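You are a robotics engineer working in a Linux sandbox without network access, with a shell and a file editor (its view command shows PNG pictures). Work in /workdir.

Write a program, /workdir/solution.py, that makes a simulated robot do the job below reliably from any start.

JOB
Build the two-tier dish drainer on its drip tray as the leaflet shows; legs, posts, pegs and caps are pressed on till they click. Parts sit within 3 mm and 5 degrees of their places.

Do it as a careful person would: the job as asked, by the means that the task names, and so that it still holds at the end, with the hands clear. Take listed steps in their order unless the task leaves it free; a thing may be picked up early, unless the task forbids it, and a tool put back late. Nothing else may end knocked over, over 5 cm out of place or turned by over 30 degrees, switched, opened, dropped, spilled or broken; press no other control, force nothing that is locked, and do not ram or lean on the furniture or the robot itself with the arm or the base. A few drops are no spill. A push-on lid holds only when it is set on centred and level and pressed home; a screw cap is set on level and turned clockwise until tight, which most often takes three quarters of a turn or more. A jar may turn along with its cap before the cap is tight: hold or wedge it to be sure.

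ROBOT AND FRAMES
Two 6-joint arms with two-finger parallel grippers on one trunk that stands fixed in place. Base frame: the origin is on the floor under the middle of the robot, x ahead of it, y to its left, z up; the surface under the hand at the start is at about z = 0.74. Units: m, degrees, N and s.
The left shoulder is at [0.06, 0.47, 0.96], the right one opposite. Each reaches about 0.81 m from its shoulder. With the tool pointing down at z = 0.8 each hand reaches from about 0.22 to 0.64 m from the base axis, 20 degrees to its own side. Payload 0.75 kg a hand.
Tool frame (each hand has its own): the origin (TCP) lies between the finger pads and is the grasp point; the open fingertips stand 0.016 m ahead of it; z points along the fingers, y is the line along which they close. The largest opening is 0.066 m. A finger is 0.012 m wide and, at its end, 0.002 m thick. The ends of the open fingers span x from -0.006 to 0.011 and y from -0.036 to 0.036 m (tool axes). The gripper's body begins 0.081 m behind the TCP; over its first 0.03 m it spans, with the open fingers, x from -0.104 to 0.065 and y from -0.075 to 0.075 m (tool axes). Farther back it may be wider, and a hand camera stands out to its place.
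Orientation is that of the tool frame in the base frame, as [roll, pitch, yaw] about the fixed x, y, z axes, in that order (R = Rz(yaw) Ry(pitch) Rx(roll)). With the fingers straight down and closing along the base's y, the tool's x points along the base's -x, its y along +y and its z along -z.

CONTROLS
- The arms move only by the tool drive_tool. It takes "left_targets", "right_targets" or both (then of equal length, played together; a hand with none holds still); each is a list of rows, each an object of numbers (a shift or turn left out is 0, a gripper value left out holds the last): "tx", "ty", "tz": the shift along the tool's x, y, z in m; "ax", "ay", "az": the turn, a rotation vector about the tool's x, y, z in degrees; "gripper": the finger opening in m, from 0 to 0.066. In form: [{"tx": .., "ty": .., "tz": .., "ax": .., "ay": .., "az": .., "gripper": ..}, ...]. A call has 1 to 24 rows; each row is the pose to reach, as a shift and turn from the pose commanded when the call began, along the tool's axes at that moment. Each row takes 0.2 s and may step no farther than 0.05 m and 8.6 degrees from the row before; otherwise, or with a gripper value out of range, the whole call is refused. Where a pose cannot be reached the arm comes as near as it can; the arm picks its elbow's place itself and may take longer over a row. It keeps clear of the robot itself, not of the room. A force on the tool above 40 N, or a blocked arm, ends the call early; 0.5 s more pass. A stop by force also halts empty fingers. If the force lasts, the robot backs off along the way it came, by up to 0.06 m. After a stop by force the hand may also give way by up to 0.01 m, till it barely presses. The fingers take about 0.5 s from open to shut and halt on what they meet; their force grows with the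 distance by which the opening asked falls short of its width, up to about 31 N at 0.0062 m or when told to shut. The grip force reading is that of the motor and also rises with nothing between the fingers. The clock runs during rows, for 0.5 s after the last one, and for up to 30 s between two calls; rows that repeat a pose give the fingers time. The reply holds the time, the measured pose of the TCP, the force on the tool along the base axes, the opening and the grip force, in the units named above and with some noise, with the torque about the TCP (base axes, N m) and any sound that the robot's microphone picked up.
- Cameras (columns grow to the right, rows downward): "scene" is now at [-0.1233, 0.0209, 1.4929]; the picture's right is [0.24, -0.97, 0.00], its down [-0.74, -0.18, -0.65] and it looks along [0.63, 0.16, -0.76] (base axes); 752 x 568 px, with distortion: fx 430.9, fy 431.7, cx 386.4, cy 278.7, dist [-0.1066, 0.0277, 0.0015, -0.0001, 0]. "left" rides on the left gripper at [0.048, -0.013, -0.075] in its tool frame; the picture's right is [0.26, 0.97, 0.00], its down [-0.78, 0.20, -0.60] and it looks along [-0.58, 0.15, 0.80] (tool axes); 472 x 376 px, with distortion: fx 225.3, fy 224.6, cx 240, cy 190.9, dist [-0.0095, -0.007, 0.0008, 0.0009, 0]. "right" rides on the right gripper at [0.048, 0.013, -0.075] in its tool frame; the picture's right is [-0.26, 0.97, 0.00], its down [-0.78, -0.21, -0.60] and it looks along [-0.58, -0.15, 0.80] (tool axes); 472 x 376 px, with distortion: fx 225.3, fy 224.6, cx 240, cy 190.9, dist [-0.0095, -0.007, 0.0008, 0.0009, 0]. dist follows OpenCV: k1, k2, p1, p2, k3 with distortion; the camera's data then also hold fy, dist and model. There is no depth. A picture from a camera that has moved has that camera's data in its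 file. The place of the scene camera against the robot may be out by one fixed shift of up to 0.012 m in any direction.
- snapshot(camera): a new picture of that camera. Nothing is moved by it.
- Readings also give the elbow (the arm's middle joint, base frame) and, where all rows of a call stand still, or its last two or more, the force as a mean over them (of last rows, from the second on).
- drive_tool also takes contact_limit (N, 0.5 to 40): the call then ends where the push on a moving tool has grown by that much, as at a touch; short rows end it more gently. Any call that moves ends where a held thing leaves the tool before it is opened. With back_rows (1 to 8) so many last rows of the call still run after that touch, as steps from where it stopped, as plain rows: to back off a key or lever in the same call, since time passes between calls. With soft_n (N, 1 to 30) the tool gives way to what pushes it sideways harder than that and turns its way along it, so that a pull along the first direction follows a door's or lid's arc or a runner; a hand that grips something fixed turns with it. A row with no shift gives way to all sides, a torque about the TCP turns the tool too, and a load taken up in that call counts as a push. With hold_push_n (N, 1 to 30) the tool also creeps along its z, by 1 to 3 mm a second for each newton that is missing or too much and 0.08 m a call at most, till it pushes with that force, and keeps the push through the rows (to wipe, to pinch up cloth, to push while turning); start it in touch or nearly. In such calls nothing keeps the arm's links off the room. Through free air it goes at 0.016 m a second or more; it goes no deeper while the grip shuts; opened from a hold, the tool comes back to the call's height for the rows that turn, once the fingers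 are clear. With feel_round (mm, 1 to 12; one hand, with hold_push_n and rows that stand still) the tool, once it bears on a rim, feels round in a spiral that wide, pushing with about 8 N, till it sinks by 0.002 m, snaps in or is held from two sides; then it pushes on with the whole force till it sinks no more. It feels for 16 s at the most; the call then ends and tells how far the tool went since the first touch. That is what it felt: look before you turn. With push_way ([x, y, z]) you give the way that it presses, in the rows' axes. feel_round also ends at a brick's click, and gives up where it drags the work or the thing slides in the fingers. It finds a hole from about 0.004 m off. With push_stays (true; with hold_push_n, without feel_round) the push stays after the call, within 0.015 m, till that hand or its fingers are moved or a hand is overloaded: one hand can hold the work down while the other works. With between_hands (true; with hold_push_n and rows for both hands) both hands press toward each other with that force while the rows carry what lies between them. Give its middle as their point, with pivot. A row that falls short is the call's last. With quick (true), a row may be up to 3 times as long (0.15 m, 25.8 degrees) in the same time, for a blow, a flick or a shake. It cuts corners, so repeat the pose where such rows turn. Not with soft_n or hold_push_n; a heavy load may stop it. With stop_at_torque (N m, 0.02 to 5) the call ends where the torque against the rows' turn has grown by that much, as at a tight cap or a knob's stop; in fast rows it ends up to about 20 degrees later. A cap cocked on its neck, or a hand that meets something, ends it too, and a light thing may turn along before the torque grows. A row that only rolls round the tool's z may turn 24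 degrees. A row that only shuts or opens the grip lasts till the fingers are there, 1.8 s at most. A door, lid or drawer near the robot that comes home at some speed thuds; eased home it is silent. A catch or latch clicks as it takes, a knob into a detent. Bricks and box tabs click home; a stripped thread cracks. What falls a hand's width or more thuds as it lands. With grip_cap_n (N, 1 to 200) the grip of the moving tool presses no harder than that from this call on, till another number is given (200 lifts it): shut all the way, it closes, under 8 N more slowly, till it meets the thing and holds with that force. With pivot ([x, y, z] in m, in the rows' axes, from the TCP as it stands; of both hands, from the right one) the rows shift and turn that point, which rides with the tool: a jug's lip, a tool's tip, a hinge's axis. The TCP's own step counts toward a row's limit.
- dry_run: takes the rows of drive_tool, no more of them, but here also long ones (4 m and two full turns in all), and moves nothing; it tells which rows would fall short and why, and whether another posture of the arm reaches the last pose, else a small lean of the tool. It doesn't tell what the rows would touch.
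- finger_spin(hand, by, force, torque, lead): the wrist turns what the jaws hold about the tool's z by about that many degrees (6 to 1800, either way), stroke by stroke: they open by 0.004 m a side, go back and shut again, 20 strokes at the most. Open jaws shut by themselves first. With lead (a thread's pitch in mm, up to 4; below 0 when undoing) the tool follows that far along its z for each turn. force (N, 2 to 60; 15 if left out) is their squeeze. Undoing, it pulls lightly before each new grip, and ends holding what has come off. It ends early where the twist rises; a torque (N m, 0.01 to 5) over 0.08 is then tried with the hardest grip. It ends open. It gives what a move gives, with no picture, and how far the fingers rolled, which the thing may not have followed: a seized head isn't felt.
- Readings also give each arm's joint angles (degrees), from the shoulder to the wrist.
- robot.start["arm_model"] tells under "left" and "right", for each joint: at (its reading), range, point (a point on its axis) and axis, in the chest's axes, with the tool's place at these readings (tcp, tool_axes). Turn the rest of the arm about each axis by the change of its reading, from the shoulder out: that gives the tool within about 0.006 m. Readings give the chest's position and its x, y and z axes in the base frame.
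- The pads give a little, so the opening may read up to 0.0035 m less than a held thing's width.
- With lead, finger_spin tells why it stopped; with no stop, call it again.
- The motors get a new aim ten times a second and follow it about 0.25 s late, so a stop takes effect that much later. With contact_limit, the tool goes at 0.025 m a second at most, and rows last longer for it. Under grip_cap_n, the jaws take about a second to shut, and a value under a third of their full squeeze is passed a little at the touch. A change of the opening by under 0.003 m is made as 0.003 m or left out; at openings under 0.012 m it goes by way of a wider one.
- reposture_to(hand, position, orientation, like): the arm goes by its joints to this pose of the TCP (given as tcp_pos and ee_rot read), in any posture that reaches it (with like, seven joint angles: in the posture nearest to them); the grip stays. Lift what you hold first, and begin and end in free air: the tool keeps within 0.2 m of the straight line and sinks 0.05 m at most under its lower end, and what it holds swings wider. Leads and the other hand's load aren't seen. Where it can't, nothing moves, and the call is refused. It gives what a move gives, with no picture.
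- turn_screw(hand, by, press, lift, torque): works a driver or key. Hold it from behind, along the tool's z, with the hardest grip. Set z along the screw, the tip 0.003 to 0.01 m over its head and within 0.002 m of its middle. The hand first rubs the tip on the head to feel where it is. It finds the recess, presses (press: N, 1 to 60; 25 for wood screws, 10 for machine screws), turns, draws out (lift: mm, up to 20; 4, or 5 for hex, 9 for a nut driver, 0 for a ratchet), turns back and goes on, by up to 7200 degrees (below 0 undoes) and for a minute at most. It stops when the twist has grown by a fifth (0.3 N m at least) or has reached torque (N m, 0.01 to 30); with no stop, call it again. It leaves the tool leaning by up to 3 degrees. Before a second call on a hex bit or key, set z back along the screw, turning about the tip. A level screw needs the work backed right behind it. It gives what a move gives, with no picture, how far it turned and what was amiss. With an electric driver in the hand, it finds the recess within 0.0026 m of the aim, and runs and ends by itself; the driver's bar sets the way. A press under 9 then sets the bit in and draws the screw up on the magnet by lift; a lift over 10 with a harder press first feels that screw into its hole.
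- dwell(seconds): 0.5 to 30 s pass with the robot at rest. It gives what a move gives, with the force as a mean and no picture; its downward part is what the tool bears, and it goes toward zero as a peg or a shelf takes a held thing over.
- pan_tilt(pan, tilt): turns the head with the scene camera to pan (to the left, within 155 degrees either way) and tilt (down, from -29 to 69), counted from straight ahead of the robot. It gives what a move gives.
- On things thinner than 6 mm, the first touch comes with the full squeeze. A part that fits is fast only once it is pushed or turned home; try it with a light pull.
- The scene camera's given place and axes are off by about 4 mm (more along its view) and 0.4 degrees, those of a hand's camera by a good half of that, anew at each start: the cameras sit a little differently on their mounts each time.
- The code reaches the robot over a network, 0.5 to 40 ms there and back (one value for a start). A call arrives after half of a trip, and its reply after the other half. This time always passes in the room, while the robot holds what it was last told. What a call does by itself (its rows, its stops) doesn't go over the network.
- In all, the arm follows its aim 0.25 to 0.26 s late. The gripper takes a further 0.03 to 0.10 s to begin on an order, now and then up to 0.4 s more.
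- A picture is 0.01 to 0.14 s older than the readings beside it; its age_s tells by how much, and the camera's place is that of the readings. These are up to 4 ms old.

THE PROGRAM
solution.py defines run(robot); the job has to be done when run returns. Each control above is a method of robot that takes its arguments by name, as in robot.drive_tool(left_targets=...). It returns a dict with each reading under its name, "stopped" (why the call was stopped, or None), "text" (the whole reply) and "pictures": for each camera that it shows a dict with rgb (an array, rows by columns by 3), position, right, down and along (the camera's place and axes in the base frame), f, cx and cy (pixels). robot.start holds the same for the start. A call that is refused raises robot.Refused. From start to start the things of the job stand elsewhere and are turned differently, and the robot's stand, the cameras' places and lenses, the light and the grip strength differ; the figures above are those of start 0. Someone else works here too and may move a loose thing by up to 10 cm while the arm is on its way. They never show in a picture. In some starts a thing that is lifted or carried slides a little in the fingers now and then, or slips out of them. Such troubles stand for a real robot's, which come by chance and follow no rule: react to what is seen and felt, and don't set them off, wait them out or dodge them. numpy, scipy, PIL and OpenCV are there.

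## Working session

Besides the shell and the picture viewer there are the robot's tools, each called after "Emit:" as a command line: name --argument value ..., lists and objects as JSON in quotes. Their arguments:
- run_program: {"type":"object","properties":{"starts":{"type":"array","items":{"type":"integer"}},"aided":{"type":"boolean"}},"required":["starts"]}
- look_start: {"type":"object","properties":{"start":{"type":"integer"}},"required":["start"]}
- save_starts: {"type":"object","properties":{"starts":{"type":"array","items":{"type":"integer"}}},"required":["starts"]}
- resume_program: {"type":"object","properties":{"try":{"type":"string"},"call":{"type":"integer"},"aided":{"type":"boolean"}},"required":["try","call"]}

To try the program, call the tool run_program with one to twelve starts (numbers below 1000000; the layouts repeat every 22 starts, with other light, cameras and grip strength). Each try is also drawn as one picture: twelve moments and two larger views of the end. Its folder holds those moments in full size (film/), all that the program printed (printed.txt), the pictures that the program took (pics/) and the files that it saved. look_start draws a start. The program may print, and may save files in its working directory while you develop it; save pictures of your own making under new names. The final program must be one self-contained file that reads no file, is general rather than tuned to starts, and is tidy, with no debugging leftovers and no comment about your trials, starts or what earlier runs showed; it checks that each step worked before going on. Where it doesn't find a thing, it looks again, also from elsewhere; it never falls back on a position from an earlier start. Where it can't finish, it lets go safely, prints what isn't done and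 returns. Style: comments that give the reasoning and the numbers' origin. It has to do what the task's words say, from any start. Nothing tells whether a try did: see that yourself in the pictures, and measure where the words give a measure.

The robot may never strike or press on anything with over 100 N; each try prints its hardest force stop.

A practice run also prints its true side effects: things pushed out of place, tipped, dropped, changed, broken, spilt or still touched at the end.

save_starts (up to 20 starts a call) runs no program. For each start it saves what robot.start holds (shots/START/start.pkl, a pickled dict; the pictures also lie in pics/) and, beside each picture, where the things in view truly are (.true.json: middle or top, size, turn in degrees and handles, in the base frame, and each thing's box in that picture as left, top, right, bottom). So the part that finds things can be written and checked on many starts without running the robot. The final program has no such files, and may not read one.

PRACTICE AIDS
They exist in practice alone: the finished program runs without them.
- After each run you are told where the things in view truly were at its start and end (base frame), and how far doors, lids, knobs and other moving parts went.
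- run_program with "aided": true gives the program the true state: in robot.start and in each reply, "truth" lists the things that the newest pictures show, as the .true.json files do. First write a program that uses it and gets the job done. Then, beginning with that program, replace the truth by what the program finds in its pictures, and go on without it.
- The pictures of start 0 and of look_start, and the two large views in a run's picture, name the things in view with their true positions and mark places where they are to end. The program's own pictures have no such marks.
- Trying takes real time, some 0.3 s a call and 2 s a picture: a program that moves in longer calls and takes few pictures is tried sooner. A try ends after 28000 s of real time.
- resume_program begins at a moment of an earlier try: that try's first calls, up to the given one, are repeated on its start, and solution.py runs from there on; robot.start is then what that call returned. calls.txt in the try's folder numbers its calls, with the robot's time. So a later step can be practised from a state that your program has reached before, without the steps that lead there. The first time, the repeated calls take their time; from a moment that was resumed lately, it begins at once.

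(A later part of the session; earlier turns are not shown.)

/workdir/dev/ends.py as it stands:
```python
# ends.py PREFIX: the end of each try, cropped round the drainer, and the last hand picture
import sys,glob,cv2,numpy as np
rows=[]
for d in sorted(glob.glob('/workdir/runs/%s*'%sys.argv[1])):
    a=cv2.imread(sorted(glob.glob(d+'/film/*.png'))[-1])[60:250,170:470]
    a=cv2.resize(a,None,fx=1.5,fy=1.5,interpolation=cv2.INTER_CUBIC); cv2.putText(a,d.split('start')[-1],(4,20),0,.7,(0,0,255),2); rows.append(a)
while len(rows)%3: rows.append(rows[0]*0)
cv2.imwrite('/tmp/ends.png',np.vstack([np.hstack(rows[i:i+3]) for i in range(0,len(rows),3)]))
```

```bash
cd /workdir && python dev/ends.py 051 && cmp solution.py dev/solution_v3.py && echo same && wc solution.py && ls
```

```text
same
  2465  17508 130662 solution.py
dev
pics
runs
shots
solution.py
src
start0
tools_truth.py
```

View /tmp/ends.png

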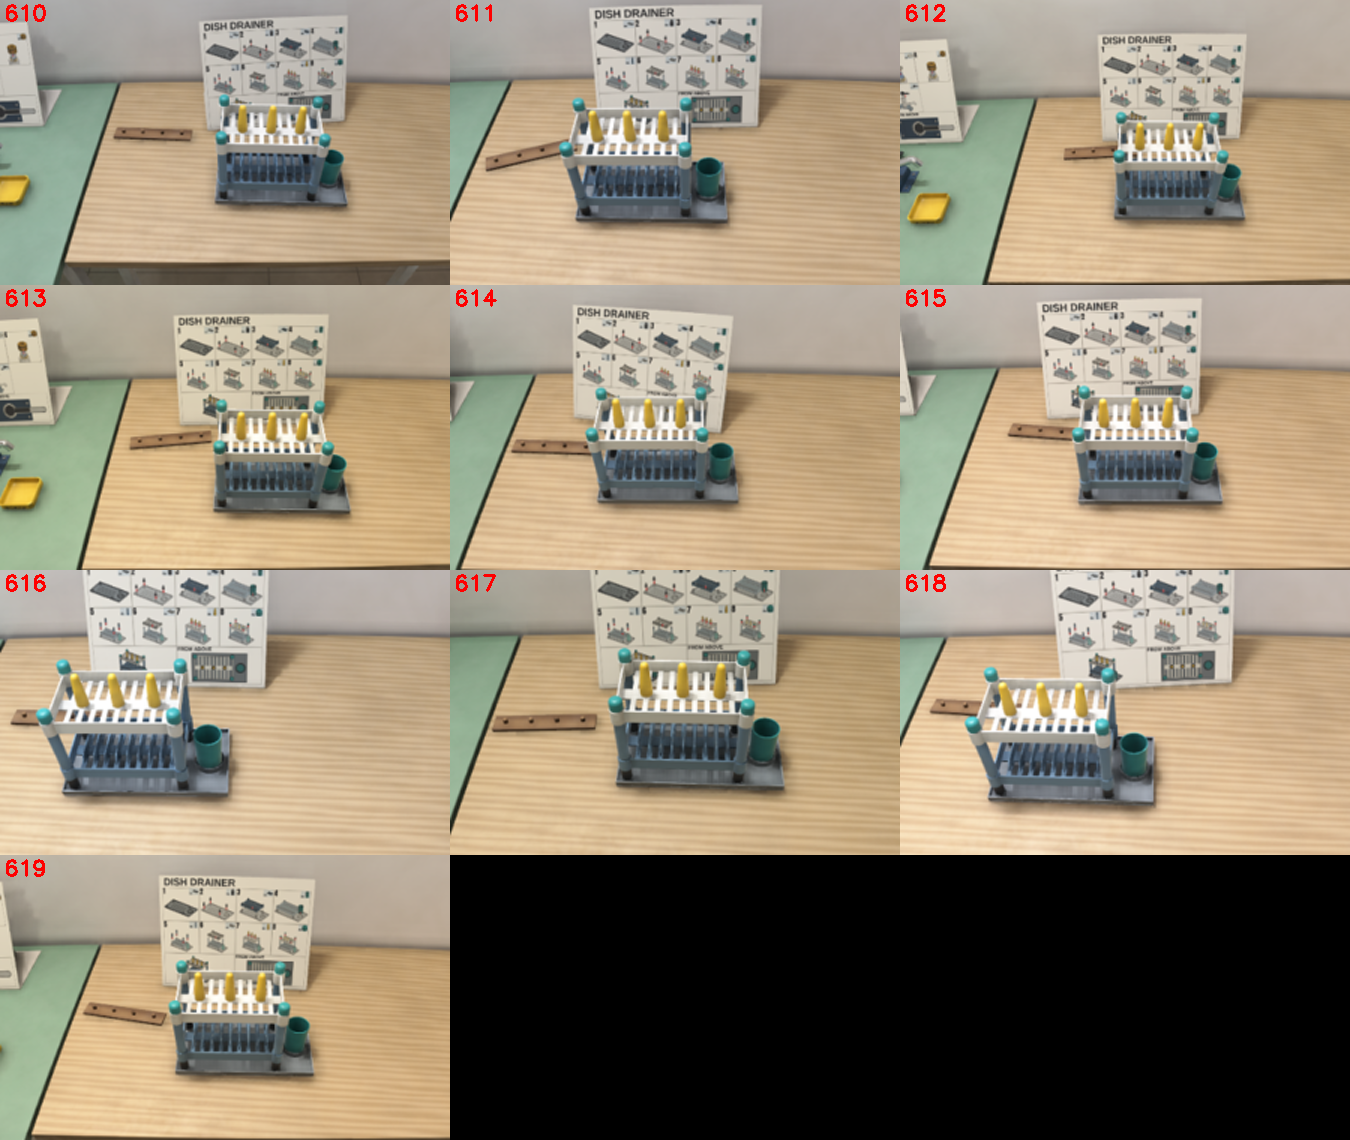

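```bash
cd /workdir && cat dev/ends.py && ls runs | tail -30 && ls runs/051* | head -40
```

```text
# ends.py PREFIX: the end of each try, cropped round the drainer, and the last hand picture
import sys,glob,cv2,numpy as np
rows=[]
for d in sorted(glob.glob('/workdir/runs/%s*'%sys.argv[1])):
    a=cv2.imread(sorted(glob.glob(d+'/film/*.png'))[-1])[60:250,170:470]
    a=cv2.resize(a,None,fx=1.5,fy=1.5,interpolation=cv2.INTER_CUBIC); cv2.putText(a,d.split('start')[-1],(4,20),0,.7,(0,0,255),2); rows.append(a)
while len(rows)%3: rows.append(rows[0]*0)
cv2.imwrite('/tmp/ends.png',np.vstack([np.hstack(rows[i:i+3]) for i in range(0,len(rows),3)]))
044_start511
045_start514
046_start522
046_start523
046_start524
046_start525
047_start526
048_start600
048_start601
048_start602
048_start603
048_start604
048_start605
048_start606
048_start607
048_start608
048_start609
049_start606
049_start608
050_start606
051_start610
051_start611
051_start612
051_start613
051_start614
051_start615
051_start616
051_start617
051_start618
051_start619
runs/051_start610:
calls.txt
film
film.png
pics
printed.txt
solution.py

runs/051_start611:
calls.txt
film
film.png
pics
printed.txt
solution.py

runs/051_start612:
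calls.txt
film
film.png
pics
printed.txt
solution.py

runs/051_start613:
calls.txt
film
film.png
pics
printed.txt
solution.py

runs/051_start614:
calls.txt
film
film.png
pics
printed.txt
solution.py
```

```bash
cd /workdir && for d in runs/051_*; do cmp -s $d/solution.py solution.py && echo "$d same file"; done; echo; for s in 614 618; do echo "== $s"; cat runs/051_start$s/printed.txt | cut -c1-220 | head -60; done; echo; grep -nEi "open\(|imwrite|imread|pickle|truth|debug|start [0-9]|trial|earlier run|np\.load|np\.save" solution.py | head -20; python -m pyflakes solution.py 2>&1 | head; grep -n "^import\|^from" solution.py
```

```text
runs/051_start610 same file
runs/051_start611 same file
runs/051_start612 same file
runs/051_start613 same file
runs/051_start614 same file
runs/051_start615 same file
runs/051_start616 same file
runs/051_start617 same file
runs/051_start618 same file
runs/051_start619 same file

== 614
Looking the work over: the left hand has no room
The drainer is built: every part was seen on its seat, and legs, posts, pegs and caps were pressed home.
== 618
Looking the work over: the right camera does not find the tray
Looking the work over: the peg slipped out of the right hand
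The drainer is built: every part was seen on its seat, and legs, posts, pegs and caps were pressed home.

python3.13: No module named pyflakes
16:import itertools
17:import re
18:from collections import defaultdict
20:import cv2
21:import numpy as np
22:from scipy import ndimage
23:from scipy.linalg import block_diag
24:from scipy.optimize import linear_sum_assignment
25:from scipy.sparse.csgraph import dijkstra
26:from scipy.spatial import ConvexHull, cKDTree
27:from scipy.spatial.transform import Rotation
```

View /workdir/runs/051_start618/film.png

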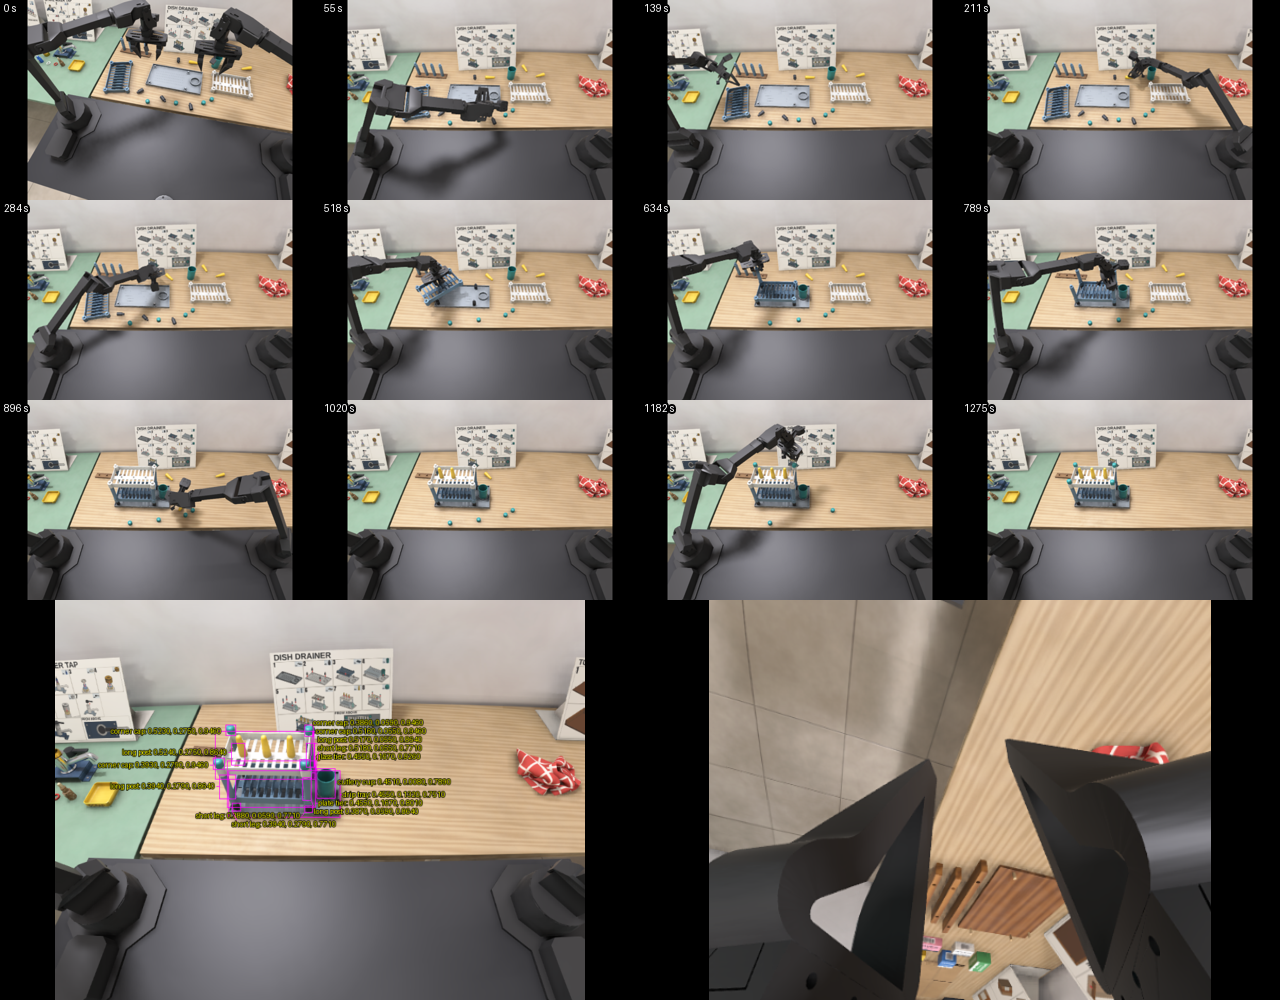

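```bash
cd /workdir && for s in 618 614; do ls runs/051_start$s/pics | grep png | head -40 | tr '\n' ' '; echo; head -45 runs/051_start$s/calls.txt | cut -c1-150; echo; done
```

```text
000_left.png 000_right.png 000_scene.png 008_scene.png 012_left.png 015_left.png 018_left.png 020_left.png 023_left.png 025_left.png 028_left.png 035_right.png 039_right.png 042_right.png 044_right.png 047_right.png 051_scene.png 054_left.png 056_left.png 060_left.png 063_left.png 067_left.png 069_left.png 073_left.png 078_right.png 082_right.png 084_right.png 087_right.png 089_right.png 093_right.png 096_right.png 099_scene.png 100_scene.png 103_right.png 119_scene.png 120_scene.png 122_left.png 128_left.png 131_left.png 137_scene.png 
1 0.8 s reposture_to
2 1.5 s reposture_to
3 5.4 s drive_tool
4 10.2 s drive_tool
5 11.3 s pan_tilt
6 11.3 s snapshot
7 25.9 s drive_tool
8 26.6 s drive_tool
9 26.6 s snapshot
10 32.2 s drive_tool
11 32.2 s snapshot
12 37.5 s drive_tool
13 37.6 s snapshot
14 42.1 s drive_tool
15 42.1 s snapshot
16 47.7 s drive_tool
17 47.7 s snapshot
18 52.6 s drive_tool
19 52.6 s snapshot
20 54.5 s drive_tool
21 54.6 s snapshot
22 60.5 s drive_tool
23 61.4 s drive_tool
24 66.8 s drive_tool
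25 67.7 s drive_tool
26 67.7 s snapshot
27 73.5 s drive_tool
28 74.4 s drive_tool
29 74.4 s snapshot
30 79.6 s drive_tool
31 79.6 s snapshot
32 82.5 s drive_tool
33 82.5 s snapshot
34 84.8 s drive_tool
35 84.8 s snapshot
36 87.0 s drive_tool
37 92.3 s drive_tool
38 92.3 s snapshot
39 106.3 s drive_tool
40 106.3 s snapshot
41 111.2 s drive_tool
42 111.2 s snapshot
43 117.0 s drive_tool
44 118.0 s drive_tool
45 118.0 s snapshot

000_left.png 000_right.png 000_scene.png 008_scene.png 012_left.png 016_left.png 020_left.png 024_left.png 028_left.png 032_left.png 036_left.png 043_right.png 047_right.png 050_right.png 052_right.png 055_right.png 057_right.png 059_right.png 063_scene.png 064_scene.png 068_left.png 078_left.png 082_left.png 088_scene.png 094_right.png 104_right.png 107_right.png 116_scene.png 121_left.png 129_left.png 133_left.png 135_left.png 139_left.png 142_left.png 144_left.png 146_left.png 151_left.png 152_scene.png 156_right.png 166_right.png 
1 0.8 s reposture_to
2 1.5 s reposture_to
3 5.8 s drive_tool
4 10.1 s drive_tool
5 11.2 s pan_tilt
6 11.2 s snapshot
7 27.2 s drive_tool
8 29.1 s drive_tool
9 29.1 s snapshot
10 34.9 s drive_tool
11 35.6 s drive_tool
12 35.6 s snapshot
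13 41.4 s drive_tool
14 42.1 s drive_tool
15 42.1 s snapshot
16 47.6 s drive_tool
17 48.7 s drive_tool
18 48.7 s snapshot
19 54.3 s drive_tool
20 56.0 s drive_tool
21 56.0 s snapshot
22 61.5 s drive_tool
23 62.2 s drive_tool
24 62.2 s snapshot
25 67.8 s drive_tool
26 69.5 s drive_tool
27 69.5 s snapshot
28 75.6 s drive_tool
29 79.9 s drive_tool
30 85.2 s drive_tool
31 85.9 s drive_tool
32 86.0 s snapshot
33 91.8 s drive_tool
34 92.7 s drive_tool
35 92.7 s snapshot
36 98.0 s drive_tool
37 98.1 s snapshot
38 101.1 s drive_tool
39 101.1 s snapshot
40 104.8 s drive_tool
41 104.8 s snapshot
42 108.0 s drive_tool
43 108.0 s snapshot
44 110.2 s drive_tool
45 110.2 s snapshot
```

```bash
cd /workdir && python - <<'E'
import cv2,glob,numpy as np
def strip(s,names):
    out=[]
    for n in names:
        a=cv2.imread(f'runs/051_start{s}/pics/{n}.png')
        a=a[60:400,120:640] if 'scene' in n else a
        a=cv2.resize(a,(468,306)); cv2.putText(a,f'{s} {n}',(4,20),0,.6,(0,0,255),2); out.append(a)
    return np.hstack(out)
cv2.imwrite('/tmp/tr.png',np.vstack([strip(618,['008_scene','051_scene','099_scene']),strip(618,['028_left','035_right','047_right']),strip(614,['008_scene','063_scene','088_scene'])]))
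E
ls runs/051_start614/pics | grep scene.png | tr '\n' ' '
```

```text
000_scene.png 008_scene.png 063_scene.png 064_scene.png 088_scene.png 116_scene.png 152_scene.png 199_scene.png 233_scene.png 264_scene.png 293_scene.png 340_scene.png 368_scene.png 400_scene.png 431_scene.png 458_scene.png 491_scene.png 508_scene.png 536_scene.png 572_scene.png 597_scene.png 612_scene.png 620_scene.png 648_scene.png 675_scene.png 705_scene.png 
```

View /tmp/tr.png

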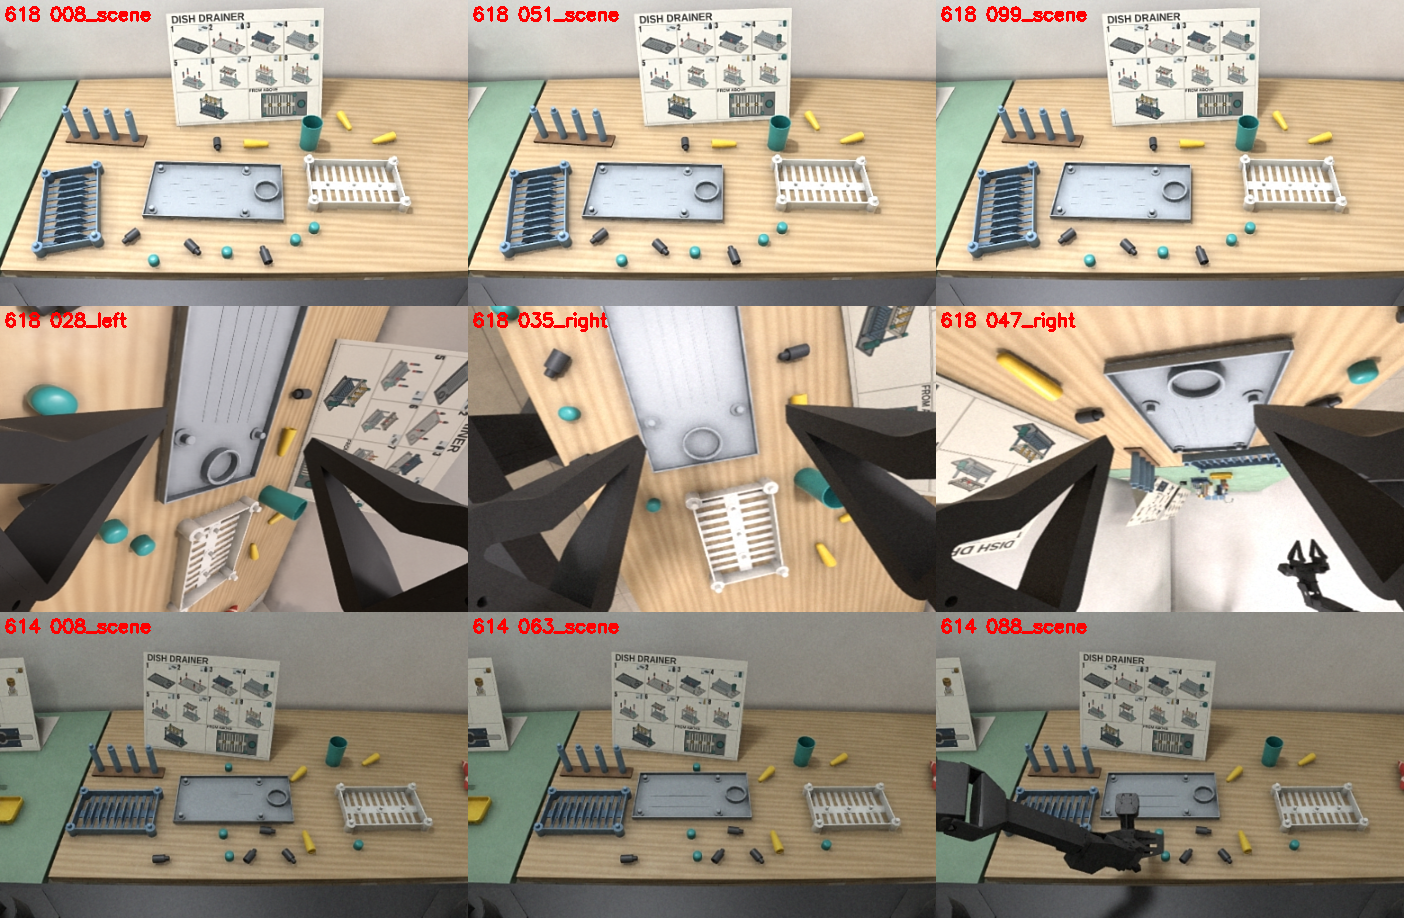

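```bash
cd /workdir && for d in runs/051_*; do echo "== $d"; cut -c1-130 $d/printed.txt | sort | uniq -c; done; echo; grep -c "slipped out" runs/051_*/printed.txt; python -m py_compile solution.py && echo compiles
```

```text
== runs/051_start610
      3 Looking the work over: there is no way for the left arm
      1 The drainer is built: every part was seen on its seat, and legs, posts, pegs and caps were pressed home.
== runs/051_start611
      2 Looking the work over: the left hand has no room
      1 Looking the work over: the post slipped out of the left hand
      1 The drainer is built: every part was seen on its seat, and legs, posts, pegs and caps were pressed home.
== runs/051_start612
      1 Looking the work over: the post has shifted in the fingers
      1 Looking the work over: the post slipped out of the left hand
      1 The drainer is built: every part was seen on its seat, and legs, posts, pegs and caps were pressed home.
== runs/051_start613
      1 Looking the work over: the leg is not where it was
      1 Looking the work over: the right hand has no room
      1 The drainer is built: every part was seen on its seat, and legs, posts, pegs and caps were pressed home.
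== runs/051_start614
      1 Looking the work over: the left hand has no room
      1 The drainer is built: every part was seen on its seat, and legs, posts, pegs and caps were pressed home.
== runs/051_start615
      1 Looking the work over: the post is not where it was
      1 Looking the work over: the right hand has no room
      1 The drainer is built: every part was seen on its seat, and legs, posts, pegs and caps were pressed home.
== runs/051_start616
      1 Looking the work over: no leg can be brought to its seat
      1 Looking the work over: the glass tier slipped out of the left hand
      1 Looking the work over: the leg has turned too far in the fingers
      7 Looking the work over: the leg is not where it was
      2 Looking the work over: the leg slipped out of the left hand
      1 The drainer is built: every part was seen on its seat, and legs, posts, pegs and caps were pressed home.
== runs/051_start617
      1 Looking the work over: the peg slipped out of the right hand
      1 The drainer is built: every part was seen on its seat, and legs, posts, pegs and caps were pressed home.
== runs/051_start618
      1 Looking the work over: the peg slipped out of the right hand
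      1 Looking the work over: the right camera does not find the tray
      1 The drainer is built: every part was seen on its seat, and legs, posts, pegs and caps were pressed home.
== runs/051_start619
      1 Looking the work over: the right hand has no room
      1 The drainer is built: every part was seen on its seat, and legs, posts, pegs and caps were pressed home.

runs/051_start610/printed.txt:0
runs/051_start611/printed.txt:1
runs/051_start612/printed.txt:1
runs/051_start613/printed.txt:0
runs/051_start614/printed.txt:0
runs/051_start615/printed.txt:0
runs/051_start616/printed.txt:3
runs/051_start617/printed.txt:1
runs/051_start618/printed.txt:1
runs/051_start619/printed.txt:0
compiles
```

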